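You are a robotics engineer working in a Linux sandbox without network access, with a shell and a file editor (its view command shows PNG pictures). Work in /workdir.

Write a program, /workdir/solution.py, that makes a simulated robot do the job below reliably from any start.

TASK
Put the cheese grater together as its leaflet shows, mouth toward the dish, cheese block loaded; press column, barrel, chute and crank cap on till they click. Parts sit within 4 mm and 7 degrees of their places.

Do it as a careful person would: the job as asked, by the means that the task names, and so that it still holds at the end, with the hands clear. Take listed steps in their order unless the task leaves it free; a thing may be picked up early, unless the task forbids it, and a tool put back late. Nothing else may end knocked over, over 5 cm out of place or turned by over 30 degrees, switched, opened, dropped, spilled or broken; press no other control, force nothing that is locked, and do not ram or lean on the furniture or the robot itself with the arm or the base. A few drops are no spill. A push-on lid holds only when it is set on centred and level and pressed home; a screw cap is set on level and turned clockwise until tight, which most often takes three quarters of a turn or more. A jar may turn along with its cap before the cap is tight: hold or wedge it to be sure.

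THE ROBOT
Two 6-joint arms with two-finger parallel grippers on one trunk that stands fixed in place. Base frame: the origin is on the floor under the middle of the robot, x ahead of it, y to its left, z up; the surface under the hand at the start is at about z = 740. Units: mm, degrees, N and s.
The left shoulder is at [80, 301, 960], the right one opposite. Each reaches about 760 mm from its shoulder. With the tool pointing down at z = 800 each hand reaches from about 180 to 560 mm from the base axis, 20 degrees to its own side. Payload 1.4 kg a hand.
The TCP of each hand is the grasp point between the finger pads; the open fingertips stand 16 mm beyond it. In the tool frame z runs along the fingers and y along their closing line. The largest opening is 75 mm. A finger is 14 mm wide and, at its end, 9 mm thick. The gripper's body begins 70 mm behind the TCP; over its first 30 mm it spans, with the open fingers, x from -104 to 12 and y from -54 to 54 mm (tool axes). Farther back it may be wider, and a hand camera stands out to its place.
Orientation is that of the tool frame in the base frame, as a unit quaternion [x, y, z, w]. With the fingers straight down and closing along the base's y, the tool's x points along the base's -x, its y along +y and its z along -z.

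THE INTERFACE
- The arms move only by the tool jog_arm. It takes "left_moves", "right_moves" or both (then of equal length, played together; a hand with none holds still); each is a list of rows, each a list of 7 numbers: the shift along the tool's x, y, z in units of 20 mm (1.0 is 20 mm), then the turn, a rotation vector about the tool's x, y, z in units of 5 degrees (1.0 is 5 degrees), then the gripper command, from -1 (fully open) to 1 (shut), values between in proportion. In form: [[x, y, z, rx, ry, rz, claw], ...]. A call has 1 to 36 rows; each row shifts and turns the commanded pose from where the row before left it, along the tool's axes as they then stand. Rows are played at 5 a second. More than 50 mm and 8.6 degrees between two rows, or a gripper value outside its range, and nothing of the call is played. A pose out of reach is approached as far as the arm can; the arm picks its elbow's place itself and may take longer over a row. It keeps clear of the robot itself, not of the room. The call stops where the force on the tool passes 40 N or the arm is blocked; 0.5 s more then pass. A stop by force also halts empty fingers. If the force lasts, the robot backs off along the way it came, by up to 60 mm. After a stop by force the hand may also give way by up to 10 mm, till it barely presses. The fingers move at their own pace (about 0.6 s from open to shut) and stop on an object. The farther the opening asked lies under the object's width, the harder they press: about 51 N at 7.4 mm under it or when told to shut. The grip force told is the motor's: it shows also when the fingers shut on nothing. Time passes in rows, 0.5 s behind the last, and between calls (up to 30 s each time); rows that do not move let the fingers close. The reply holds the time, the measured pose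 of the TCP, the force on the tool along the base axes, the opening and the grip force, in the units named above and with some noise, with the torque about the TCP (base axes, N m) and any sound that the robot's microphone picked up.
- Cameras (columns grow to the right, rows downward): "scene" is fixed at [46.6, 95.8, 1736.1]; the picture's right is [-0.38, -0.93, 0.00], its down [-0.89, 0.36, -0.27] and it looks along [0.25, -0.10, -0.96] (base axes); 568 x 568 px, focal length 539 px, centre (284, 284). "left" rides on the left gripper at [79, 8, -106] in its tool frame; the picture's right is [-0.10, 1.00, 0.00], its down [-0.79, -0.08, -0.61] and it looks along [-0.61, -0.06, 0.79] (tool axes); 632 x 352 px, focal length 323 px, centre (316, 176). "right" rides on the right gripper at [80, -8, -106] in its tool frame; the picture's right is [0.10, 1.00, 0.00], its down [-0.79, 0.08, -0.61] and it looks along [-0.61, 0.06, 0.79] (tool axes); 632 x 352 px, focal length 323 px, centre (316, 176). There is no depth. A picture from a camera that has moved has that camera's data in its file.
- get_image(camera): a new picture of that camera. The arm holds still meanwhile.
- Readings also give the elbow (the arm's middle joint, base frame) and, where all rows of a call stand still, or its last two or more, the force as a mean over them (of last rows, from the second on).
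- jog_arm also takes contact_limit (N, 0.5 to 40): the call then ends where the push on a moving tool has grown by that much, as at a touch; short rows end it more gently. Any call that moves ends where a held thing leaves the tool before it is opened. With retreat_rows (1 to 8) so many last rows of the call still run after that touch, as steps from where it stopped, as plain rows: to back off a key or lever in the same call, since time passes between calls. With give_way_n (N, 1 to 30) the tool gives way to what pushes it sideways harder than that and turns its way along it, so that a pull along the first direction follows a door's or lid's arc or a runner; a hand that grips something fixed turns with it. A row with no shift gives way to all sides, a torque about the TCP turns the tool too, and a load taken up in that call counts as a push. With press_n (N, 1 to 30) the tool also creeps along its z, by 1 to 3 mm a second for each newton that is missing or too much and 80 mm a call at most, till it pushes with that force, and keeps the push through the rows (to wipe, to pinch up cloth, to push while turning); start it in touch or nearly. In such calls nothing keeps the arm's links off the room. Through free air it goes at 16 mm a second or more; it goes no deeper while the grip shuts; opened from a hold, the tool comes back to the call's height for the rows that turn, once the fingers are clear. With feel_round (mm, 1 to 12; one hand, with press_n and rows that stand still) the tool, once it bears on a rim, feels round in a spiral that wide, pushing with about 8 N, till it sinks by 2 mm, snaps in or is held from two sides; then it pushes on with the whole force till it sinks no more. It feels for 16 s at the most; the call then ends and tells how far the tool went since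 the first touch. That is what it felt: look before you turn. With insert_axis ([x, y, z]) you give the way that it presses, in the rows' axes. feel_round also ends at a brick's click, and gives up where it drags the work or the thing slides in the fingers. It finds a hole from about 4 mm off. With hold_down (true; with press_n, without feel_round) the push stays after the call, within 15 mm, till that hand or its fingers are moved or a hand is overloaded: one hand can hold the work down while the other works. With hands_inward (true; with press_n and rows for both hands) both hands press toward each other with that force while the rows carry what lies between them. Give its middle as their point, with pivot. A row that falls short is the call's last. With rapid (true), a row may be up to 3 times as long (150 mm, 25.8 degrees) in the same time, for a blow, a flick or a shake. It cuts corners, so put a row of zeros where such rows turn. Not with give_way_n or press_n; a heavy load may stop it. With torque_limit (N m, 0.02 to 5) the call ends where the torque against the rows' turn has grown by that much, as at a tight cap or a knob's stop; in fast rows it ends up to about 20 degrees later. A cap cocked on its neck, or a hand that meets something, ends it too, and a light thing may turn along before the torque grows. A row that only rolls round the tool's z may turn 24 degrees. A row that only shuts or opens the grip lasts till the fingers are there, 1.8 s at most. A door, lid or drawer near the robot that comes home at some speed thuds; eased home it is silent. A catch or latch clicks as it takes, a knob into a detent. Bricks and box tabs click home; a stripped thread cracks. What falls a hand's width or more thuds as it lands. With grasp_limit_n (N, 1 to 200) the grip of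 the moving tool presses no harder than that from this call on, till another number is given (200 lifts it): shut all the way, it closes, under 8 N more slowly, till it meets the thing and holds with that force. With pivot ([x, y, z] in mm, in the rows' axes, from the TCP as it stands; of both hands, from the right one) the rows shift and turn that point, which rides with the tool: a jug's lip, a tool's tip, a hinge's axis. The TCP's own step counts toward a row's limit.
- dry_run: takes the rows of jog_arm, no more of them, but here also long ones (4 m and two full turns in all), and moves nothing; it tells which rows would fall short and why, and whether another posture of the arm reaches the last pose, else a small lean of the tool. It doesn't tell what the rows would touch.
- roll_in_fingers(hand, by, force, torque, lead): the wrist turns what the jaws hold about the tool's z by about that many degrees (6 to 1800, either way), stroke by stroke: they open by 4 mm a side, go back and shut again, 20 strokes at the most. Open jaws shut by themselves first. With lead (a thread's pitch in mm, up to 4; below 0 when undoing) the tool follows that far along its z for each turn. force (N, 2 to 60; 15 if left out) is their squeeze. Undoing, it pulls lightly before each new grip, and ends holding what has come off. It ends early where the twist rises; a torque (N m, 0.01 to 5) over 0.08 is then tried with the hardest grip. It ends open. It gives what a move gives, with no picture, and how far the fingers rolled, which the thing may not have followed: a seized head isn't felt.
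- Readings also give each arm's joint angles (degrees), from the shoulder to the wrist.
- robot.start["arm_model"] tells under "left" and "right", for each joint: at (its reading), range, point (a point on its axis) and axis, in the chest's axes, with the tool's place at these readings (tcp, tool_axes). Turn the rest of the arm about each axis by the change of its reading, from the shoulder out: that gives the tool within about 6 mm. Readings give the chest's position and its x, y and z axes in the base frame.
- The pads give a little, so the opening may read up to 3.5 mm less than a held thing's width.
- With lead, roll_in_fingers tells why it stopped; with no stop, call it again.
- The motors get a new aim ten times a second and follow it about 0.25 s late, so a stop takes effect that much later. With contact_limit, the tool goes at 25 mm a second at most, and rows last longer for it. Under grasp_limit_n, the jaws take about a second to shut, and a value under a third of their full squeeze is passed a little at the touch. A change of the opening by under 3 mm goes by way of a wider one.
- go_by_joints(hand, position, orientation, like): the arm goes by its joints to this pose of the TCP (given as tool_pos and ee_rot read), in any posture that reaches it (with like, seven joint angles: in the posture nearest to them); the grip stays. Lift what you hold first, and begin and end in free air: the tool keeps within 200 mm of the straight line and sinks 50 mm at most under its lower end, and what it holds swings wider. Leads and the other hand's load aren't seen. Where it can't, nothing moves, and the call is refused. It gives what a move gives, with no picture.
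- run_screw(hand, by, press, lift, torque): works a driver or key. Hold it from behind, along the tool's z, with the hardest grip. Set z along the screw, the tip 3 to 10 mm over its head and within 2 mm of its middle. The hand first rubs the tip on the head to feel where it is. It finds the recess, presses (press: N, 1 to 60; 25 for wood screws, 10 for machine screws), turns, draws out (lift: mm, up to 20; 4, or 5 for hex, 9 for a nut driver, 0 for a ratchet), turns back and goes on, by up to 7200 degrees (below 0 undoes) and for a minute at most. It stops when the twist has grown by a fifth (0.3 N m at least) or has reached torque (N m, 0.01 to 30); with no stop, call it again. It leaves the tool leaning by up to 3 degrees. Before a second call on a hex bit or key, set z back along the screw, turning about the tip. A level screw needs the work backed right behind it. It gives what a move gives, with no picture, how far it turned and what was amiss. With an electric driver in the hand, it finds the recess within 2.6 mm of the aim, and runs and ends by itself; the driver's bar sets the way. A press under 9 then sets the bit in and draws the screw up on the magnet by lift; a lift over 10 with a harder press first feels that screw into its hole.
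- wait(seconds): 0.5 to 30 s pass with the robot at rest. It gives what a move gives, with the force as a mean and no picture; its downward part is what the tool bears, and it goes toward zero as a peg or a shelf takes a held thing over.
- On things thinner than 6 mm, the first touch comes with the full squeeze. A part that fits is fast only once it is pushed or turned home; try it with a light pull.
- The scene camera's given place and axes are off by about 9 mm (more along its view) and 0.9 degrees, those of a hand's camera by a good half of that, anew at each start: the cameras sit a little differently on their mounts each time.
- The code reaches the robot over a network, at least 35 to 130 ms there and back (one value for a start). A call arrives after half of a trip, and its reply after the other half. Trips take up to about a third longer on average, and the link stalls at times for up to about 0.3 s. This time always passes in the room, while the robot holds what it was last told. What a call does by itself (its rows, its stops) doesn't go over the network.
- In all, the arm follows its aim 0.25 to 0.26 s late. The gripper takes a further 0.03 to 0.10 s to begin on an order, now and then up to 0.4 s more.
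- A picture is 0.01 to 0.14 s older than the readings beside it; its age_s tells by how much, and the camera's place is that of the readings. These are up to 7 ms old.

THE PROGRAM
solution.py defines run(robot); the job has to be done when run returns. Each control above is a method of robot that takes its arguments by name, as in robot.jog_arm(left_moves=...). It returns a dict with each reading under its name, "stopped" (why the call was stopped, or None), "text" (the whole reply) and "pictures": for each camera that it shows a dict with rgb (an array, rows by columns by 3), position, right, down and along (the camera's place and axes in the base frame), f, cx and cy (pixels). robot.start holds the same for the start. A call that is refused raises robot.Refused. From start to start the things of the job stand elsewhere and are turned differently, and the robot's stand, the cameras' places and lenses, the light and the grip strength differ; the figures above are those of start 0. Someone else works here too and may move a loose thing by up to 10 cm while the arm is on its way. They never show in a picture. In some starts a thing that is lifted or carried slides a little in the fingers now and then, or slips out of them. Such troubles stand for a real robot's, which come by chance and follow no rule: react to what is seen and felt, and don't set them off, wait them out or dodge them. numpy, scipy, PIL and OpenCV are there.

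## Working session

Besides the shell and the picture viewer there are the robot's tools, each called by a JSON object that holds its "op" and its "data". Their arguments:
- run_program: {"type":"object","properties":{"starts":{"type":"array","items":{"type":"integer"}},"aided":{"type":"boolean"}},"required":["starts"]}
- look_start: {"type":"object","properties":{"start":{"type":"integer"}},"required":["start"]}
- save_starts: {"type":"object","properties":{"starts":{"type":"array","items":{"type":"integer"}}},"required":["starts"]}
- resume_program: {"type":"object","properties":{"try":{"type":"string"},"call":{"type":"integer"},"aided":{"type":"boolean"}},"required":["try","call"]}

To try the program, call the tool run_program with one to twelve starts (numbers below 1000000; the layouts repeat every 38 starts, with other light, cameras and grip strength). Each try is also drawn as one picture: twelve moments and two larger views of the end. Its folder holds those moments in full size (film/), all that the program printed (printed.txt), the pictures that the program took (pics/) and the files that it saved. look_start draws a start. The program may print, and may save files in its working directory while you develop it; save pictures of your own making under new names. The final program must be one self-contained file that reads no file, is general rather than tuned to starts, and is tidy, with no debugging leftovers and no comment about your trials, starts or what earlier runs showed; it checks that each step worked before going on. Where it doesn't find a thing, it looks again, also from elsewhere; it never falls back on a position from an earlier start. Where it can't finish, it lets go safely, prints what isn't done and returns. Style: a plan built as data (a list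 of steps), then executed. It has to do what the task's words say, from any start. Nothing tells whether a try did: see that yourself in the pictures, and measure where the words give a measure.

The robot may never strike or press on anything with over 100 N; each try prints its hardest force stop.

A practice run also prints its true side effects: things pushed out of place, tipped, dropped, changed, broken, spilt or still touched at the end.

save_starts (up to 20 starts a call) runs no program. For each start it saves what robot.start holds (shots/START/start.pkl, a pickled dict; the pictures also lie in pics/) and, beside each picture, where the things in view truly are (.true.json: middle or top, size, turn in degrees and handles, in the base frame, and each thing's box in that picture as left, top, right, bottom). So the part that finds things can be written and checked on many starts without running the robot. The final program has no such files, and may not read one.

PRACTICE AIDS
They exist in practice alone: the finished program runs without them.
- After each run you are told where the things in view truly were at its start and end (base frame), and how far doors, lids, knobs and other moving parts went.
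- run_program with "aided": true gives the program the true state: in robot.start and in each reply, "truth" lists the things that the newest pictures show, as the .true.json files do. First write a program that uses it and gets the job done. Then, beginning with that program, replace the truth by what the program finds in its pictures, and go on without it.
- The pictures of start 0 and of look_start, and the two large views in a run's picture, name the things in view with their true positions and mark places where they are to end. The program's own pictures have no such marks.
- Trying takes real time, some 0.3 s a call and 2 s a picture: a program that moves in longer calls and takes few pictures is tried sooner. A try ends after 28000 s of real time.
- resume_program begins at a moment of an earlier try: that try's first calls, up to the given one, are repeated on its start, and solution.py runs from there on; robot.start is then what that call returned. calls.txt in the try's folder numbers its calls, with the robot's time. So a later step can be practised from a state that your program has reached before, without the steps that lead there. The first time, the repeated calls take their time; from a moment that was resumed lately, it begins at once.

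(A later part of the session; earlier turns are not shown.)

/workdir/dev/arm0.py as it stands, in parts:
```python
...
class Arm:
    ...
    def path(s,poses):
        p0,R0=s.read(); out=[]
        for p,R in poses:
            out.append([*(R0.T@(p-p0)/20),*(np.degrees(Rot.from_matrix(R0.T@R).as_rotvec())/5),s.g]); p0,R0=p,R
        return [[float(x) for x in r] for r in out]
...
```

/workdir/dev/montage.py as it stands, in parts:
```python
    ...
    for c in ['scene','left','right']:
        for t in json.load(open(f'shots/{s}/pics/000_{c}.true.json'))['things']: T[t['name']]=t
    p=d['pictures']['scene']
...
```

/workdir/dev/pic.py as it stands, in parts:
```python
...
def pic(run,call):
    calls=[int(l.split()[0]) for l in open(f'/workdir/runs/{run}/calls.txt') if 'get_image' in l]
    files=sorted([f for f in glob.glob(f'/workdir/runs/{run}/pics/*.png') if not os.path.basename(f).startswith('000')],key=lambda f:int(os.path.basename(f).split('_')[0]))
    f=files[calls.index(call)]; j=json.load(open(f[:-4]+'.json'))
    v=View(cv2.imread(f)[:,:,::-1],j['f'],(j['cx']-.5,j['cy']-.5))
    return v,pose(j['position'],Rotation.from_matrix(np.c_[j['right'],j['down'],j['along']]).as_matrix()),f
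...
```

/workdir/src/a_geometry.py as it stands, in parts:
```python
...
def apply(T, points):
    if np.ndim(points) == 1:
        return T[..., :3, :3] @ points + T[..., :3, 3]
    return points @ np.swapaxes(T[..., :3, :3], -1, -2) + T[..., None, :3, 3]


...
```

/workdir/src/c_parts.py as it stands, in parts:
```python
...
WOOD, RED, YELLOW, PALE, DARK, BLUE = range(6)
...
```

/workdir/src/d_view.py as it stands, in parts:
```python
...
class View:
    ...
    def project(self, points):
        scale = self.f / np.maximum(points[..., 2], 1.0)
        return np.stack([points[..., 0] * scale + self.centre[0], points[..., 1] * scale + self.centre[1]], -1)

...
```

```bash
cd /workdir; cat src/m_fitting.py; cat dev/sab.py dev/mksab.sh dev/main.py dev/devlog.py build.py
```

```text
# ---------------------------------------------------------------- putting the parts together

class Joining:
    """A held part on its way to its seat."""

    def __init__(self, seat, at, hand, base, clicks):
        self.seat, self.at, self.hand, self.part, self.base, self.clicks = seat, at, hand, hand.held, base, clicks
        self.aside, self.twist, self.backing = np.zeros(3), 0.0, None

    def track(self):
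        there, tip = self.base.world() @ self.at, np.array(self.seat.tip, float)
        end = pose(self.aside) @ there @ pose(tip) @ spin(Z, self.twist) @ pose(-tip) @ inv(self.part.local)
        return Track(self.hand, end, self.seat.way * there[:3, 2], apply(self.part.local, tip))


class Fitter(Handler):
    def __init__(self, robot):
        super().__init__(robot)
        self.seated, self.snapped = set(), []

    def fetch(self, seat):
        """Gets the part into a hand, held so that it can go on its seat."""
        part, base = self.parts[seat.part], self.parts[seat.base]
        for _ in range(6):
            if not self.parts_found():
                self.find_parts()
            if seat.part == "drum":
                self.read_square()
            goals = base.world() @ seat.variants() @ shift(z=-seat.way * seat.left)
            away = -seat.way * goals[0, :3, 2] * (seat.depth - seat.left + 25)
            lift = away if part.bearer else LIFT
            unaided = [seat.base == "drum" and self.backing_scores(self.other(hand), self.space()).max() < 0 for hand in self.hands]
            wish = part, lift, goals, away, np.hstack([seat.costs(self.grasps[part.name].poses) + 99 * alone for alone in unaided])
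            move = self.choose(*wish)
            if move.score < 22 and self.make_room(wish, move.score):
                continue
            if move.score < -30:
                raise Setback(f"no grasp takes the {part.name} to its place")
            self.pick(part, move, lift)
            if move.stop is None:
                return move
            self.set_down(move.hand, move.stop)
        raise Setback(f"the {part.name} could not be taken the right way")

    def hover(self, joining):
        """Holds the part before its seat and looks at the two with both cameras."""
        hand, foot = joining.hand, self.parts["foot"]
        grater, planned = [part for part in self.scene.known() if part is foot or isinstance(part.bearer, Part)], foot.world()
        track, sightings = joining.track(), sum(part.sightings for part in grater)
        self.go(hand, track.at(joining.seat.depth + 25))
        self.inspect(hand)
        self.look_across(hand, apply(track.at(joining.seat.depth + 10), track.point))
        if not foot.known() or sum(part.sightings for part in grater) == sightings or max(apart(planned, foot.world())) > 10:
            foot.sightings = 0
            raise Setback("the grater is not where it was")
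        if joining.seat.base == "drum":
            joining.backing = self.back_drum([self.other(hand)])
            joining.clicks = self.clicks
        else:
            self.park(self.other(hand))

    def engage(self, joining):
        """Lines the part up with its seat and takes it in as far as a light push does."""
        hand, seat = joining.hand, joining.seat
        for reach in (2.6, 3.4, 4.2):
            self.creep(hand, joining.track().at(seat.depth + 9), 9)
            self.inspect(hand)
            if not joining.base.known():
                raise Setback(f"the {seat.base} is not where it was")
            track = joining.track()
            self.line_up(track, seat.depth + 2, 0.6, 3.6)
            LOG("press", self, joining, "lined")  # dev
            self.slide(track, seat.depth - 6, 4, 1.5)
            LOG("press", self, joining, "touched")  # dev
            if self.feel_round(track, seat.depth - 4.5, reach, 2.5 * (seat.period > 30)):
                joining.aside = -joining.track().aside()
                self.slide(track, seat.left, 4, 3 if seat.left else 2)
                LOG("press", self, joining, "engaged")  # dev
                return track
            LOG("press", self, joining, "missed")  # dev
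            self.relax(hand)
        raise Setback(f"the {seat.part} did not go in")

    def lower(self, joining, track):
        """Lets the part come to rest."""
        if not joining.seat.left:
            self.slide(track, -3, 4, 1.5)
        return track

    def drive(self, joining, track):
        """Presses harder and harder till this part has clicked, and any that had come undone below it."""
        for _ in range(4):
            if self.clicks - self.pops < len({*self.snapped, joining.part}) or track.left() > 2.5:
                self.slide(track, -4, joining.seat.push, 1.2)
        return track

    def twist_on(self, joining, track):
        """Tries the crank at other turns till it takes the square, and then turns it to hang down."""
        for twist in (7, -7, 14, -14, 22, -22, 32, -32, 42, None):
            if track.left() < 4:
                break
            if twist is None:
                raise Setback("the crank did not take the square")
            self.relax(joining.hand)
            joining.twist = twist
            track = joining.track()
            self.line_up(track, 10.5, 0.8, 3)
            self.slide(track, 0, 4, 1.5)
            LOG("press", self, joining, f"twist {twist}")  # dev
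        self.slide(track, -1.5, 4, 1.5)
        self.relax(joining.hand)
        joining.base.roll(joining.twist)
        down = -joining.base.world()[2, :2]
        joining.twist = np.clip(np.degrees(np.arctan2(down[1], down[0])), -25, 25)
        upright = joining.track()
        if leeway(joining.hand.joints_at(np.array([upright.end, upright.end @ shift(z=-HOVER)]))).min() > 2:
            self.creep(joining.hand, upright.at(track.short()), 3, track.point)
            joining.base.roll(joining.twist)
        joining.twist = 0
        return joining.track()

    def pinch(self, joining, track):
        """Presses the cap on with both hands at once, so that the grater bears none of it."""
        backing = joining.backing
        home = backing.short()
        for push in np.arange(2, joining.seat.push, 1.5):
            if self.clicks > joining.clicks and track.left() < 3:
                break
            track.push = backing.push = push
            self.nudge({track.hand: track.turns(track.short() - 0.5), backing.hand: backing.turns(home - BENDING * push)})
            LOG("slide", self, track)  # dev
            LOG("slide", self, backing)  # dev
        self.relax(track.hand, backing.hand)
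        return track

    def fitted(self, seat):
        part = self.parts[seat.part]
        if part not in self.seated or not isinstance(part.bearer, Part):
            return False
        upright = [snapped for snapped in self.snapped if snapped.name != "cap"]
        if upright[-1:] == [part] and self.clicks - self.pops < len(self.snapped):
            return False
        return part in self.snapped if seat.push else part.misses < 4

    def fit(self, seat):
        """Puts a part on its seat; one that is there already is first pressed again, or looked at again."""
        part, base = self.parts[seat.part], self.parts[seat.base]
        if part.bearer is base and seat.finish == "drive" and (part in self.snapped or seat.offset(part.local)[0] < 6):
            return self.press_again(seat)
        if part.bearer is base:
            self.confirm(seat)
            if self.fitted(seat):
                return
        move = self.fetch(seat)
        joining = Joining(seat, seat.variants()[move.goal], move.hand, base, self.clicks)
        self.hover(joining)
        self.complete(joining, self.engage(joining))

    def press_again(self, seat):
        part = self.parts[seat.part]
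        move = self.choose(part, 0 * Z, part.world()[None], 0 * Z, np.tile(seat.costs(self.grasps[part.name].poses)[0], 2))
        if move.score == -np.inf:
            raise Setback(f"no grasp presses the {part.name} home")
        at = min(seat.variants(), key=lambda at: apart(at, part.local)[1])
        self.seize(part, move)
        joining = Joining(seat, at, move.hand, self.parts[seat.base], self.clicks - (part in self.snapped))
        self.complete(joining, joining.track())
        self.pops = min(self.pops, self.clicks - len(self.snapped))

    def complete(self, joining, track):
        """Takes an engaged part home, leaves it there and looks how it sits."""
        seat, part = joining.seat, joining.part
        try:
            track = getattr(self, seat.finish)(joining, track)
        except Setback:
            if track.left() > 3.5 and part not in self.snapped:
                raise
        LOG("press", self, joining, "finished")  # dev
        self.relax(joining.hand)
        LOG("press", self, joining, "relaxed")  # dev
        if seat.push and self.clicks > joining.clicks and track.short() < 3.5 and part not in self.snapped:
            self.snapped.append(part)
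        self.leave(joining, track.short() * (seat.part != "cheese"))
        self.confirm(seat)
        LOG("seated", self, part, joining.at)  # dev
        if seat.part == "drum" and part in self.seated:
            self.read_square()

    def leave(self, joining, short):
        """Lets go of a part on its seat and takes the hands away; the drum is first pushed the rest of the way."""
        seat = joining.seat
        joining.part.put(joining.base, joining.at @ shift(z=-seat.way * short), spread(1, 1, 2, 1.5, 1.5, 3))
        self.release(joining.hand)
        self.withdraw(joining.hand)
        if seat.part == "drum":
            self.look(joining.hand)
            self.back_drum(self.hands)
        for hand in self.hands:
            self.withdraw(hand)
        self.loosen()

    def confirm(self, seat):
        """Looks, if need be from several sides, how the part sits; if it is not seen there, looks whether it fell."""
        part = self.parts[seat.part]
        hand = min(self.hands, key=lambda hand: apart(hand.world(), part.world())[0])
        seen = part.name in self.look(hand)
        for side in spokes(3):
            if seen and seat.holds(part.local):
                break
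            self.belief.forget(part.slot, spread(1.5, 1.5, 2, 2, 2, 2), 1.0)
            self.park(self.other(hand))
            there = part.world()
            seen |= part.name in self.look_at(hand, apply(there, part.shape.middle), 210, side=0.6 * side + Z - seat.way * there[:3, 2])
        if not seen and part not in self.snapped:
            felt = part.bearer, part.local
            part.lose(toppled=True)
            self.sweep(part.known, 10)
            if not part.known():
                part.put(*felt, spread(1, 1, 2, 1.5, 1.5, 3))
        part.misses = 0
        self.seated.discard(part)
        if part.bearer and (seat.holds(part.local) or part in self.snapped):
            self.seated.add(part)

    def loosen(self):
        """Allows for what a push may have done to the parts that are together."""
        for part in self.scene.known():
            if part.name == "foot":
                self.belief.forget(part.slot, spread(0.7, 0.7, 0, 0, 0, 0.4), 1.0)
            elif isinstance(part.bearer, Part):
                self.belief.forget(part.slot, spread(0.5, 0.5, 0.5, 0.5, 0.5, 0.5), 1.0)

    def flange(self):
        return pose(self.parts["drum"].world()[:3, 3], (self.parts["barrel"].world() @ spin(Y, 90))[:3, :3])

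    def backing_scores(self, hand, space):
        return self.grasps["flange"].rate(hand, space, self.flange()[None], -20 * self.flange()[:3, 2])[0]

    def back_drum(self, hands):
        """Sets two fingertips against the drum's flange, pushes it home and stays there."""
        drum, grasps, axis = self.parts["drum"], self.grasps["flange"], self.flange()[:3, 2]
        spaces = [self.space(hand=hand) for hand in hands]
        if self.other(hands[0]).held:
            spaces[0].balls = np.vstack([spaces[0].balls, carried(pose(-40 * axis), spaces[0].balls)])
        scores = np.array([self.backing_scores(hand, space) for hand, space in zip(hands, spaces)])
        LOG("backing", self, scores.max(1))  # dev
        if scores.max() == -np.inf:
            raise Setback("no hand gets behind the drum")
        side, k = np.unravel_index(scores.argmax(), scores.shape)
        hand = hands[side]
        self.set_gap(hand, 47)
        self.go(hand, pose(-20 * axis) @ self.flange() @ grasps.poses[k])
        self.look(hand)
        track = Track(hand, self.flange() @ grasps.poses[k], axis, 16 * Z)
        self.line_up(track, 0, 0.9, 7)
        self.slide(track, drum.local[0, 3] + DRUM_HOME - 9, 3, 1.3)
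        self.relax(hand)
        drum.local[0, 3] = -DRUM_HOME
        self.belief.forget(drum.slot, spread(0.5, 0.5, 2, 0.5, 0.5, 0), 1.0)
        return track
DROPS=['dish','column','barrel','drum','crank','cap','chute','cheese','pusher']; SHOW=['cap','chute']; SHOVE=[]
exec(CONFIG)
_follow=Driver.follow; _pick=Handler.pick; _fetch=Fitter.fetch
def follow2(s,hand,route):
    if hand.held and hand.held.name in DROPS and not _S.get('showing'):
        DROPS.remove(hand.held.name); r=s.robot; P('SABOTAGE drop',hand.held.name)
        class R:
            Refused=r.Refused
            def jog_arm(_,**k):
                s.robot=r; m=k[hand.name+'_moves']; n=len(m)//2
                for row in m[max(n-2,0):n+2]: row[6]=-1.0
                return r.jog_arm(**k)
        s.robot=R()
    _follow(s,hand,route)
def pick2(s,part,move,away):
    _pick(s,part,move,away)
    if part.name in SHOW:
        SHOW.remove(part.name); h=move.hand; _S['showing']=1
        Ts=np.array([pose((x,60*h.side,z))@spin(Z,a)@spin(X,-h.side*t)@DOWN for x in (380,450) for z in (950,1000) for a in (-30,0,30) for t in (50,65,80)])
        ok=leeway(h.joints_at(Ts))>8; T=Ts[ok][(Ts[ok]@part.local)[:,2,2].argmin()]
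        s.go(h,T); W=part.world(); s.set_gap(s.other(h),OPEN)
        s.look_at(s.other(h),W[:3,3],150,side=-W[:3,2]+0.3*Z); P('SHOWN',part.name); s.park(s.other(h)); _S['showing']=0
def fetch2(s,seat):
    m=_fetch(s,seat)
    if seat.part in SHOVE:
        SHOVE.remove(seat.part); f=s.parts['foot']; a=s.rng.uniform(0,360); f.local=f.local@spin(Z,a)@shift(25)@spin(Z,8-a); P('SABOTAGE shove')
    return m
Driver.follow=follow2; Handler.pick=pick2; Fitter.fetch=fetch2
#!/bin/bash
# mksab.sh "python config" [checkpoint]
cd /workdir; (echo "CONFIG='''$1'''"; cat dev/sab.py dev/main.py) > /tmp/sabmain.py; python build.py dev /tmp/sabmain.py $2
def run(robot):
    robot=Counting(robot)
    try:
        f=RESTORE(robot,BLOB) if BLOB else Fitter(robot)
        execute(f); CHECKPOINT(f,'end')
    except Exception: P('CRASH',traceback.format_exc()); print(traceback.format_exc()[-300:])
# dev-only logging
import pickle, time, io, base64, traceback, zlib, re
np.set_printoptions(precision=1, suppress=True, linewidth=250)
_NAMES={'grater foot':'foot','cheese dish':'dish','grater column':'column','grater barrel':'barrel','grater drum':'drum','grater crank':'crank','crank cap':'cap','feed chute':'chute','cheese block':'cheese','cheese pusher':'pusher'}
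_S=dict(calls=0,truth={},f=None,t=0,n=0)
def P(*a):
    if _S['f'] is None: _S['f']=open('log.txt','w')
    print(f"[{_S['calls']} {_S['t']:.0f}s]",*a,file=_S['f'],flush=True)
def DEBUG(*a): pass
def DOUBT(p,m,own):
    if not (m.support>p.support+(-0.1 if own>.6 else .15) and m.surprise<30) and (m.sighting.share>.4): _S.setdefault('doubt',[]).append(f'{p.name}(s{m.support:.2f} n{m.count} u{m.surprise:.0f} c{own:.2f} v{m.sighting.share:.2f})')
class Counting:
    def __init__(s,r): s.r=r; s.start=r.start; s.Refused=r.Refused
    def __getattr__(s,n):
        def f(**k):
            _S['calls']+=1
            out=getattr(s.r,n)(**k); _S['t']=out.get('time_s',_S['t'])
            tr=out.get('truth')
            if tr and n=='get_image':
                for t in (tr['things'] if isinstance(tr,dict) else tr):
                    if t['name'] in _NAMES: _S['truth'][_NAMES[t['name']]]=(_S['calls'],t)
            return out
        return f
def _fmt(T): return f"{T[:3,3]} yaw {yaw_of(T):.0f} tilt {np.degrees(np.arccos(np.clip(T[2,2],-1,1))):.0f}"
def _tr(n):
    if n not in _S['truth']: return ''
    c,t=_S['truth'][n]; return f"truth@{c} {t['centre']} yaw {t['yaw']} tilt {t['tilt']} z {t['foot_top_z']}"
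def LOG(kind,c,*a):
    if kind=='jog':
        rows,opt,r=a
        for h in c.hands:
            if h.held: _S.setdefault('was',{}).pop(h.held.name,None)
        for k,v in rows.items():
            h=c.hands[k.startswith('right')]; v=np.array(v); W=h.world()
            P(' jog',h.name[0],len(v),'sum',(v[:,:6].sum(0)*c.ROW),'at',W[:3,3],'F',h.force,'gap',h.gap,opt or '',r['stopped'] or '')
        t=[l for l in r['text'].splitlines() if l and not re.match(r'(left|right|time|chest|truth)',l)]
        if t: P('   text:',' | '.join(t)[:400])
    elif kind=='look':
        h,view,m=a; seen=inv(h.camera.world())
        P('LOOK',h.name[0],' '.join(f'{n}:{x.support:.2f}/{x.count}/{x.surprise:.0f}' for n,x in m.items()),'| miss',[p.name for p in c.parts.values() if p.misses and p.known()],'lost',[p.name for p in c.parts.values() if not p.known()],*_S.pop('doubt',[]))
        for n,(k,t) in _S['truth'].items():
            p=c.parts[n]; was=_S.setdefault('was',{}).get(n)
            if p.bearer is not None and not (was and was[2] is p.bearer): _S['was'].pop(n,None); was=None
            if p.bearer in c.hands: continue
            if was and (norm(np.subtract(was[1],t['centre']))>6 or n=='foot' and abs(was[3]-t['yaw'])>3): P('MOVED',n,was[0],was[1],was[3],'->',k,t['centre'],t['yaw'],'tilt',t['tilt'])
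            if k==_S['calls'] or was: _S['was'][n]=(k,t['centre'],p.bearer,t['yaw'])
        if h.held: P('   held',to_step(h.held.local))
        im=cv2.resize(view.rgb[:,:,::-1],None,fx=2,fy=2,interpolation=cv2.INTER_CUBIC); kn=c.scene.known()
        for p in kn:
            at=seen@p.world(); s=Sighting(view,p.shape,at,[(o.shape,seen@o.world()) for o in kn if o is not p],reach=3)
            if not len(s.points): continue
            for q,w in zip(view.project(apply(at,s.points))*2+.5,s.equations(at,1.0)[2]):
                cv2.circle(im,(int(q[0]*16),int(q[1]*16)),14,((0,255,0) if p.name in m else (0,255,255)) if w>.3 else (255,0,255),-1,cv2.LINE_AA,4)
        cv2.imwrite(f"look_{_S['calls']:04d}.jpg",im,[cv2.IMWRITE_JPEG_QUALITY,85])
    elif kind=='fingers':
        h,m=a; P('fingers',h.name,m and round(m.support,2),h.camera.local[:3,3])
    elif kind=='choose':
        p,taking,ending,stops,scores=a
        P('CHOOSE',p.name,_fmt(p.world()),_tr(p.name),f'take {taking.max():.0f} end {ending.max():.0f} direct {np.minimum(taking,ending.max(0)).max():.0f} stops {len(stops)} score {scores.max():.0f}')
    elif kind=='press':
        j,n=a; P('PRESS',n,j.part.name,f'left {j.track().left():.1f}',to_step(inv(j.base.world()@j.at)@j.part.world()),'F',j.hand.force,'clicks',c.clicks,c.pops)
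    elif kind=='slide':
        t,=a; P('  slide',t.hand.name[0],f'short {t.short():.1f} left {t.left():.1f} push {t.push:.1f} res {-t.hand.force@t.way:.1f} side',t.miss()-t.way*t.short(),'F',t.hand.force,'lag',t.hand.lag)
    elif kind=='feel':
        t,w,d=a; P('  feel',f'short {t.short():.1f} left {t.left():.1f} res {-t.hand.force@t.way:.1f} drag {d:.1f} want',w,'at',w-t.aside(),'F',t.hand.force,f'{apart(t.end,t.hand.world())[1]:.1f}')
    elif kind=='step':
        h,t,p=a; P('  step',h.name[0],'miss',apply(t,p)-apply(h.world(),p),f'{apart(t,h.world())[1]:.1f}','lag',h.lag)
    elif kind=='seated':
        p,at=a; P('SEATED',p.name,p in c.seated,p in c.snapped,to_step(inv(at)@p.local) if p.bearer else 'OFF',_tr(p.name),'|',_tr(p.bearer.name) if p.bearer else '')
    elif kind=='stand': P('STAND',_fmt(a[0]),'->',_fmt(a[1]),[p.name for p in a[2]],_tr('foot'))
    elif kind=='SETBACK': P('SETBACK',' < '.join(re.findall(r', in (\w+)',a[0])[::-1]),'::',a[0].strip().splitlines()[-1][-150:])
    elif kind=='rolled': P('ROLLED',_fmt(a[0].world()),'x',a[0].world()[:3,0]*57.3,_tr('drum'))
    else: P(kind,*a)
class _Pk(pickle.Pickler):
    def persistent_id(s,o):
        if isinstance(o,type) and globals().get(o.__name__) is o and o.__module__==Shape.__module__: return ('class',o.__name__)
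        if isinstance(o,(Counting,View,Grasps,Move)): return ('none',)
        if isinstance(o,Shape): return ('none',)
    def reducer_override(s,o):
        if type(o).__module__==Shape.__module__ and not isinstance(o,type): return (object.__new__,(type(o),),o.__dict__)
        return NotImplemented
class _Un(pickle.Unpickler):
    def persistent_load(s,i): return globals()[i[1]] if i[0]=='class' else None
def CHECKPOINT(c,tag):
    b=io.BytesIO(); _Pk(b).dump((c,_S['calls'])); open(f"ck_{_S['calls']:04d}.bin",'wb').write(zlib.compress(b.getvalue())); P('STEP',tag)
def RESTORE(robot,blob):
    c,_S['calls']=_Un(io.BytesIO(zlib.decompress(base64.b64decode(blob)))).load(); c.robot=robot; sh=catalogue()
    for n,p in c.parts.items(): p.shape=sh[n]; p.rests[0]=HERE; p.colours,p.shades,p.mark,p.period,p.support=LOOKS[n]; p.lay_at=getattr(p,"lay_at",HERE)
    PATCH(c,robot); c.scene.square=sh['square']; c.grasps={n:Grasps(n,c.parts.get(n,c.parts["drum"]).shape) for n in GRIPS}
    return c
def PATCH(c,robot): c.waiting=[]
"""python build.py final | dev [devmain.py] [checkpoint.bin]"""
import sys,glob,base64
HEAD='''"""Puts the cheese grater together as its leaflet shows."""

from dataclasses import dataclass
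from itertools import compress, islice

import cv2
import numpy as np
from numpy.linalg import inv, norm
from scipy.linalg import block_diag
from scipy.spatial import ConvexHull
from scipy.spatial.distance import cdist
from scipy.spatial.transform import Rotation
'''
src='\n\n'.join([HEAD]+[open(f).read() for f in sorted(glob.glob('/workdir/src/[a-z]_*.py'))])
if sys.argv[1]=='final':
    src=''.join(l for l in src.splitlines(True) if not l.rstrip().endswith('# dev'))
else:
    src+='\n'+open('/workdir/dev/devlog.py').read()
    src+='\nBLOB=%r\n'%(base64.b64encode(open(sys.argv[3],'rb').read()).decode() if len(sys.argv)>3 else None)
    src+=open(sys.argv[2] if len(sys.argv)>2 else '/workdir/dev/main.py').read()
compile(src,'solution.py','exec')
open('/workdir/solution.py','w').write(src)
print(len(src.splitlines()),'lines')
```

```bash
cd /workdir; L=runs/022_start76/log.txt; grep -n "SHOWN\|SABOTAGE" $L | cut -c1-100; grep "CHOOSE cap" $L | awk '!s[$1]++' | cut -c1-230 | sed 's/take.*//' ; ls runs/022_start76 | head -20; cat runs/022_start76/printed.txt | tail -20
```

```text
73:[61 91s] SABOTAGE drop dish
221:[147 218s] SABOTAGE drop column
440:[275 402s] SABOTAGE drop barrel
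750:[468 731s] SABOTAGE drop drum
1073:[662 1028s] SABOTAGE drop crank
1404:[860 1329s] SHOWN cap
1406:[861 1334s] SABOTAGE drop cap
[837 1291s] CHOOSE cap [399.9 349.9 740. ] yaw 0 tilt 0 truth@837 [410.0, 351.0, 747.0] yaw 65.0 tilt 0 z [740.0, 755.0] 
[869 1353s] CHOOSE cap [379.4  38.7 750.3] yaw -81 tilt 91 truth@869 [385.0, 49.0, 750.0] yaw 9.0 tilt 90 z [737.0, 763.0] 
[906 1435s] CHOOSE cap [404.7  55.9 755. ] yaw 165 tilt 179 truth@906 [411.0, 60.0, 747.0] yaw -175.0 tilt 180 z [740.0, 755.0] 
[945 1514s] CHOOSE cap [406.3  55.8 755.6] yaw -115 tilt 178 truth@945 [413.0, 61.0, 747.0] yaw -84.0 tilt 180 z [740.0, 755.0] 
[981 1593s] CHOOSE cap [404.2  59.2 750. ] yaw 83 tilt 89 truth@981 [411.0, 70.0, 750.0] yaw 173.0 tilt 90 z [737.0, 763.0] 
[1018 1670s] CHOOSE cap [406.7  55.1 755.4] yaw -127 tilt 179 truth@1018 [413.0, 60.0, 747.0] yaw -84.0 tilt 180 z [740.0, 755.0] 
[1026 1719s] CHOOSE cap [406.3  55.5 755.2] yaw 30 tilt 180 truth@1026 [413.0, 60.0, 747.0] yaw -84.0 tilt 180 z [740.0, 755.0] 
[1060 1790s] CHOOSE cap [407.1  56.5 755.8] yaw 70 tilt 180 truth@1060 [414.0, 61.0, 747.0] yaw -39.0 tilt 180 z [740.0, 755.0] 
[1095 1868s] CHOOSE cap [402.2  58.8 750.1] yaw 82 tilt 89 truth@1095 [410.0, 70.0, 750.0] yaw 169.0 tilt 90 z [736.0, 765.0] 
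[1138 1951s] CHOOSE cap [406.7  56.9 754.7] yaw -157 tilt 180 truth@1138 [414.0, 61.0, 747.0] yaw -61.0 tilt 180 z [740.0, 755.0] 
[1174 2027s] CHOOSE cap [407.2  56.2 755.7] yaw -118 tilt 179 truth@1174 [414.0, 61.0, 747.0] yaw -12.0 tilt 180 z [740.0, 755.0] 
[1223 2126s] CHOOSE cap [407.7  56.5 750.6] yaw 119 tilt 91 truth@1223 [418.0, 54.0, 750.0] yaw -152.0 tilt 90 z [737.0, 763.0] 
[1259 2169s] CHOOSE cap [408.1  65.  751.1] yaw 77 tilt 90 truth@1259 [414.0, 64.0, 750.0] yaw 168.0 tilt 90 z [737.0, 763.0] 
[1501 2442s] CHOOSE cap [401.7  65.4 750.7] yaw 100 tilt 90 truth@1501 [408.0, 68.0, 750.0] yaw -171.0 tilt 90 z [737.0, 763.0] 
[1736 2707s] CHOOSE cap [405.2  66.1 750.4] yaw 100 tilt 90 truth@1736 [412.0, 68.0, 750.0] yaw -170.0 tilt 90 z [737.0, 763.0] 
[1969 2972s] CHOOSE cap [405.2  66.  750.8] yaw 100 tilt 91 truth@1969 [412.0, 66.0, 750.0] yaw -171.0 tilt 90 z [737.0, 763.0] 
[2203 3243s] CHOOSE cap [404.   67.3 750.5] yaw -82 tilt 90 truth@2203 [410.0, 71.0, 750.0] yaw -172.0 tilt 90 z [737.0, 763.0] 
[2371 3498s] CHOOSE cap [251.1 -63.3 857.8] yaw 120 tilt 92 truth@2371 [302.0, -212.0, 750.0] yaw -127.0 tilt 86 z [736.0, 764.0] 
calls.txt
ck_0000.bin
ck_0045.bin
ck_0073.bin
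ck_0079.bin
ck_0130.bin
ck_0148.bin
ck_0156.bin
ck_0194.bin
ck_0197.bin
ck_0200.bin
ck_0254.bin
ck_0276.bin
ck_0302.bin
ck_0346.bin
ck_0352.bin
ck_0387.bin
ck_0441.bin
ck_0469.bin
ck_0477.bin
setback: the dish is not seen in the fingers
setback: the column slipped from the fingers
setback: the column is not where it was
setback: the barrel slipped from the fingers
setback: the drum slipped from the fingers
setback: the crank slipped from the fingers
setback: the cap slipped from the fingers
setback: the cap is not where it was
setback: the cap did not go in
setback: the cap did not go in
setback: the cap did not go in
setback: the cap did not go in
setback: the cap is not where it was
not done: put the cap in its place; put the chute in its place; put the cheese in its place; put the pusher in its place
```

```bash
cd /workdir; ls runs/022_start76/pics | wc -l; ls runs/022_start76/ | grep look_0[89] | tr '\n' ' '; cat dev/pic.py; cat dev/mont.py; rm -f view/a.png; python dev/mont.py runs/022_start76 860 869 906 981
```

```text
564
look_0805.jpg look_0837.jpg look_0842.jpg look_0847.jpg look_0855.jpg look_0860.jpg look_0866.jpg look_0869.jpg look_0874.jpg look_0879.jpg look_0887.jpg look_0890.jpg look_0902.jpg look_0906.jpg look_0910.jpg look_0915.jpg look_0925.jpg look_0928.jpg look_0945.jpg look_0948.jpg look_0953.jpg look_0962.jpg look_0965.jpg look_0978.jpg look_0981.jpg look_0984.jpg look_0988.jpg look_0997.jpg import sys,glob,json,os; sys.path.insert(0,'/workdir')
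from solution import *
import solution
def pic(run,call):
    calls=[int(l.split()[0]) for l in open(f'/workdir/runs/{run}/calls.txt') if 'get_image' in l]
    files=sorted([f for f in glob.glob(f'/workdir/runs/{run}/pics/*.png') if not os.path.basename(f).startswith('000')],key=lambda f:int(os.path.basename(f).split('_')[0]))
    f=files[calls.index(call)]; j=json.load(open(f[:-4]+'.json'))
    v=View(cv2.imread(f)[:,:,::-1],j['f'],(j['cx']-.5,j['cy']-.5))
    return v,pose(j['position'],Rotation.from_matrix(np.c_[j['right'],j['down'],j['along']]).as_matrix()),f
def ck(run,call):
    import base64
    return solution.RESTORE(None,base64.b64encode(open(f'/workdir/runs/{run}/ck_{call:04d}.bin','rb').read()))
import sys,cv2,numpy as np,os
d=sys.argv[1]; ims=[]
for n in sys.argv[2:]:
    im=cv2.imread(f'{d}/look_{int(n):04d}.jpg'); s=1.0 if len(sys.argv)<=3 else .62
    im=cv2.resize(im,None,fx=s,fy=s,interpolation=cv2.INTER_AREA); cv2.putText(im,n,(5,18),0,.6,(0,0,255),2); ims.append(im)
if len(ims)>1 and len(ims)%2: ims.append(ims[0]*0)
cv2.imwrite('/workdir/view/a.png',ims[0] if len(ims)==1 else np.vstack([np.hstack(ims[k:k+2]) for k in range(0,len(ims),2)]))
```

View /workdir/view/a.png

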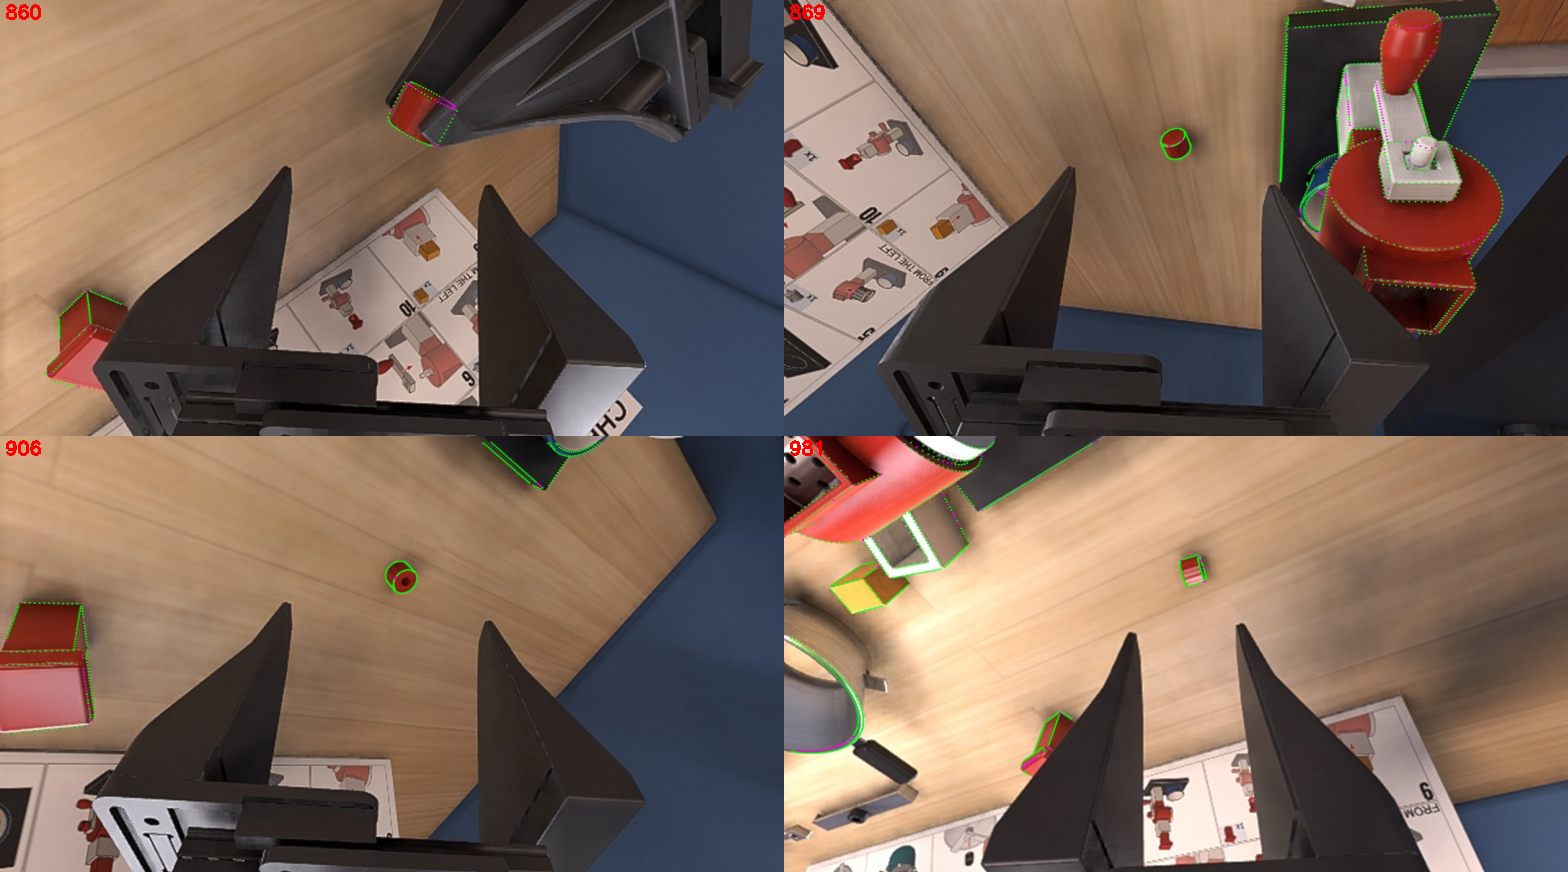

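```bash
cd /workdir; export OMP_NUM_THREADS=1 OPENBLAS_NUM_THREADS=1; cat > dev/capcrop.py <<'E'
import sys; sys.path.insert(0,'/workdir/dev')
from pic import *
run=sys.argv[1]; ims=[]
for c in map(int,sys.argv[2:]):
    v,cam,f=pic(run,c)
    lk=cv2.imread(f'/workdir/runs/{run}/look_{c:04d}.jpg')
    t=json.load(open(f[:-4]+'.true.json')) if os.path.exists(f[:-4]+'.true.json') else None
    m=np.uint8(v.colours==RED); n,l,st,ce=cv2.connectedComponentsWithStats(m)
    q=v.project(apply(inv(cam),np.array(CAP:=[405,57,750.])))
    k=min([k for k in range(1,n) if st[k,4]>60],key=lambda k:norm(ce[k]-q))
    x,y=np.int32(ce[k]); im=np.pad(v.rgb,((40,40),(40,40),(0,0)))[y:y+80,x:x+80,::-1]
    im=cv2.resize(im,None,fx=3.2,fy=3.2,interpolation=cv2.INTER_CUBIC); cv2.putText(im,str(c),(5,18),0,.6,(255,0,0),2); ims.append(im)
while len(ims)%6: ims.append(ims[0]*0)
cv2.imwrite('/workdir/view/a.png',np.vstack([np.hstack(ims[k:k+6]) for k in range(0,len(ims),6)]))
E
rm -f view/a.png; python dev/capcrop.py 022_start76 869 874 879 887 890 902 906 910 915 925 928 945 948 953 962 965 978 981; sed -n '/^\[869 /,/^\[981 /p' runs/022_start76/log.txt | grep "LOOK\|CHOOSE\|STEP\|held" | cut -c1-150 | head -50
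```

```text
[869 1353s] LOOK r dish:0.83/69/0 drum:0.63/21/1 foot:0.88/249/3 barrel:0.79/212/2 column:0.83/100/0 crank:0.71/195/5 cap:0.90/93/1 | miss [] lost []
[869 1353s] STEP stand up the parts that have toppled
[869 1353s] CHOOSE cap [379.4  38.7 750.3] yaw -81 tilt 91 truth@869 [385.0, 49.0, 750.0] yaw 9.0 tilt 90 z [737.0, 763.0] take 35 end 35 direct 31 st
[874 1384s] LOOK l foot:0.72/241/4 column:0.73/135/2 barrel:0.64/116/1 drum:0.87/103/0 hopper:0.69/171/2 crank:0.88/20/0 dish:0.72/123/2 chute:0.81/11
[879 1392s] LOOK l foot:0.79/208/2 column:0.68/129/3 barrel:0.76/95/1 hopper:0.64/141/0 crank:0.88/38/1 chute:0.78/119/0 dish:0.75/83/2 cap:0.85/88/0 
[887 1402s] LOOK l foot:0.76/170/2 column:0.66/131/2 hopper:0.86/179/2 crank:0.91/38/0 pusher:0.80/145/0 barrel:0.77/116/2 chute:0.79/121/0 drum:0.75/
[887 1402s]    held [ -6.1   0.1  14.7 163.9   0.1  74.4]
[890 1410s] LOOK l foot:0.83/179/8 dish:0.77/68/1 cap:0.83/38/0 | miss [] lost []
[890 1410s]    held [ -5.9   0.   14.5 163.3   0.1  75.5]
[902 1424s] LOOK l foot:0.82/156/7 cap:0.87/49/1 dish:0.77/69/1 | miss [] lost []
[902 1424s] STEP find the parts
[906 1435s] LOOK r pusher:0.78/148/0 cap:0.92/93/3 foot:0.82/83/5 dish:0.85/48/0 | miss [] lost []
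[906 1435s] STEP stand up the parts that have toppled
[906 1435s] CHOOSE cap [404.7  55.9 755. ] yaw 165 tilt 179 truth@906 [411.0, 60.0, 747.0] yaw -175.0 tilt 180 z [740.0, 755.0] take 31 end 35 direct 
[906 1435s] CHOOSE cap [404.7  55.9 755. ] yaw 165 tilt 179 truth@906 [411.0, 60.0, 747.0] yaw -175.0 tilt 180 z [740.0, 755.0] take 31 end 35 direct 
[906 1435s] CHOOSE cap [404.7  55.9 755. ] yaw 165 tilt 179 truth@906 [411.0, 60.0, 747.0] yaw -175.0 tilt 180 z [740.0, 755.0] take 31 end 37 direct 
[906 1435s] CHOOSE cap [404.7  55.9 755. ] yaw 165 tilt 179 truth@906 [411.0, 60.0, 747.0] yaw -175.0 tilt 180 z [740.0, 755.0] take 31 end 37 direct 
[906 1435s] CHOOSE cap [404.7  55.9 755. ] yaw 165 tilt 179 truth@906 [411.0, 60.0, 747.0] yaw -175.0 tilt 180 z [740.0, 755.0] take 31 end 35 direct 
[910 1474s] LOOK l pusher:0.80/125/1 cap:0.87/92/1 | miss [] lost []
[915 1480s] LOOK l cap:0.84/92/2 pusher:0.81/33/2 | miss [] lost []
[925 1490s] LOOK l pusher:0.87/75/2 cap:0.86/41/0 foot:0.93/34/0 | miss [] lost []
[925 1490s]    held [ 0.1  0.1  4.5  0.5  1.3 -0. ]
[928 1496s] LOOK l foot:0.83/97/3 cap:0.89/41/0 | miss [] lost []
[928 1496s]    held [ 0.2  0.   4.2  0.5  2.2 -0. ]
[945 1514s] LOOK l foot:0.83/93/0 cap:0.86/92/3 | miss [] lost []
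[945 1514s] STEP stand up the parts that have toppled
[945 1514s] CHOOSE cap [406.3  55.8 755.6] yaw -115 tilt 178 truth@945 [413.0, 61.0, 747.0] yaw -84.0 tilt 180 z [740.0, 755.0] take 31 end 35 direct 
[945 1514s] CHOOSE cap [406.3  55.8 755.6] yaw -115 tilt 178 truth@945 [413.0, 61.0, 747.0] yaw -84.0 tilt 180 z [740.0, 755.0] take 31 end 35 direct 
[945 1514s] CHOOSE cap [406.3  55.8 755.6] yaw -115 tilt 178 truth@945 [413.0, 61.0, 747.0] yaw -84.0 tilt 180 z [740.0, 755.0] take 31 end 37 direct 
[945 1514s] CHOOSE cap [406.3  55.8 755.6] yaw -115 tilt 178 truth@945 [413.0, 61.0, 747.0] yaw -84.0 tilt 180 z [740.0, 755.0] take 31 end 37 direct 
[945 1514s] CHOOSE cap [406.3  55.8 755.6] yaw -115 tilt 178 truth@945 [413.0, 61.0, 747.0] yaw -84.0 tilt 180 z [740.0, 755.0] take 31 end 35 direct 
[948 1548s] LOOK l foot:0.80/104/2 cap:0.87/50/3 dish:0.74/18/1 | miss [] lost []
[953 1553s] LOOK l foot:0.85/78/3 cap:0.89/49/1 | miss [] lost []
[962 1563s] LOOK l foot:0.83/143/5 dish:0.80/39/0 cap:0.86/38/1 | miss [] lost []
[962 1563s]    held [  4.1  -0.1   5.    0.4 -32.1   0.1]
[965 1571s] LOOK l foot:0.77/224/2 column:0.75/135/5 barrel:0.64/118/0 chute:0.82/168/0 drum:0.80/106/1 crank:0.84/63/0 dish:0.76/126/1 pusher:0.89/12
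[965 1571s]    held [  3.9  -0.    5.3   0.4 -33.1   0.1]
[978 1586s] LOOK l hopper:0.83/261/2 foot:0.77/276/3 column:0.77/129/0 dish:0.76/176/1 barrel:0.57/103/1 pusher:0.88/155/4 drum:0.81/115/3 crank:0.79/
[978 1586s] STEP find the parts
[981 1593s] LOOK l chute:0.78/130/0 hopper:0.73/194/3 barrel:0.70/142/4 cheese:0.87/98/1 pusher:0.72/99/3 drum:0.81/31/2 cap:0.67/79/2 foot:0.84/55/6 
```

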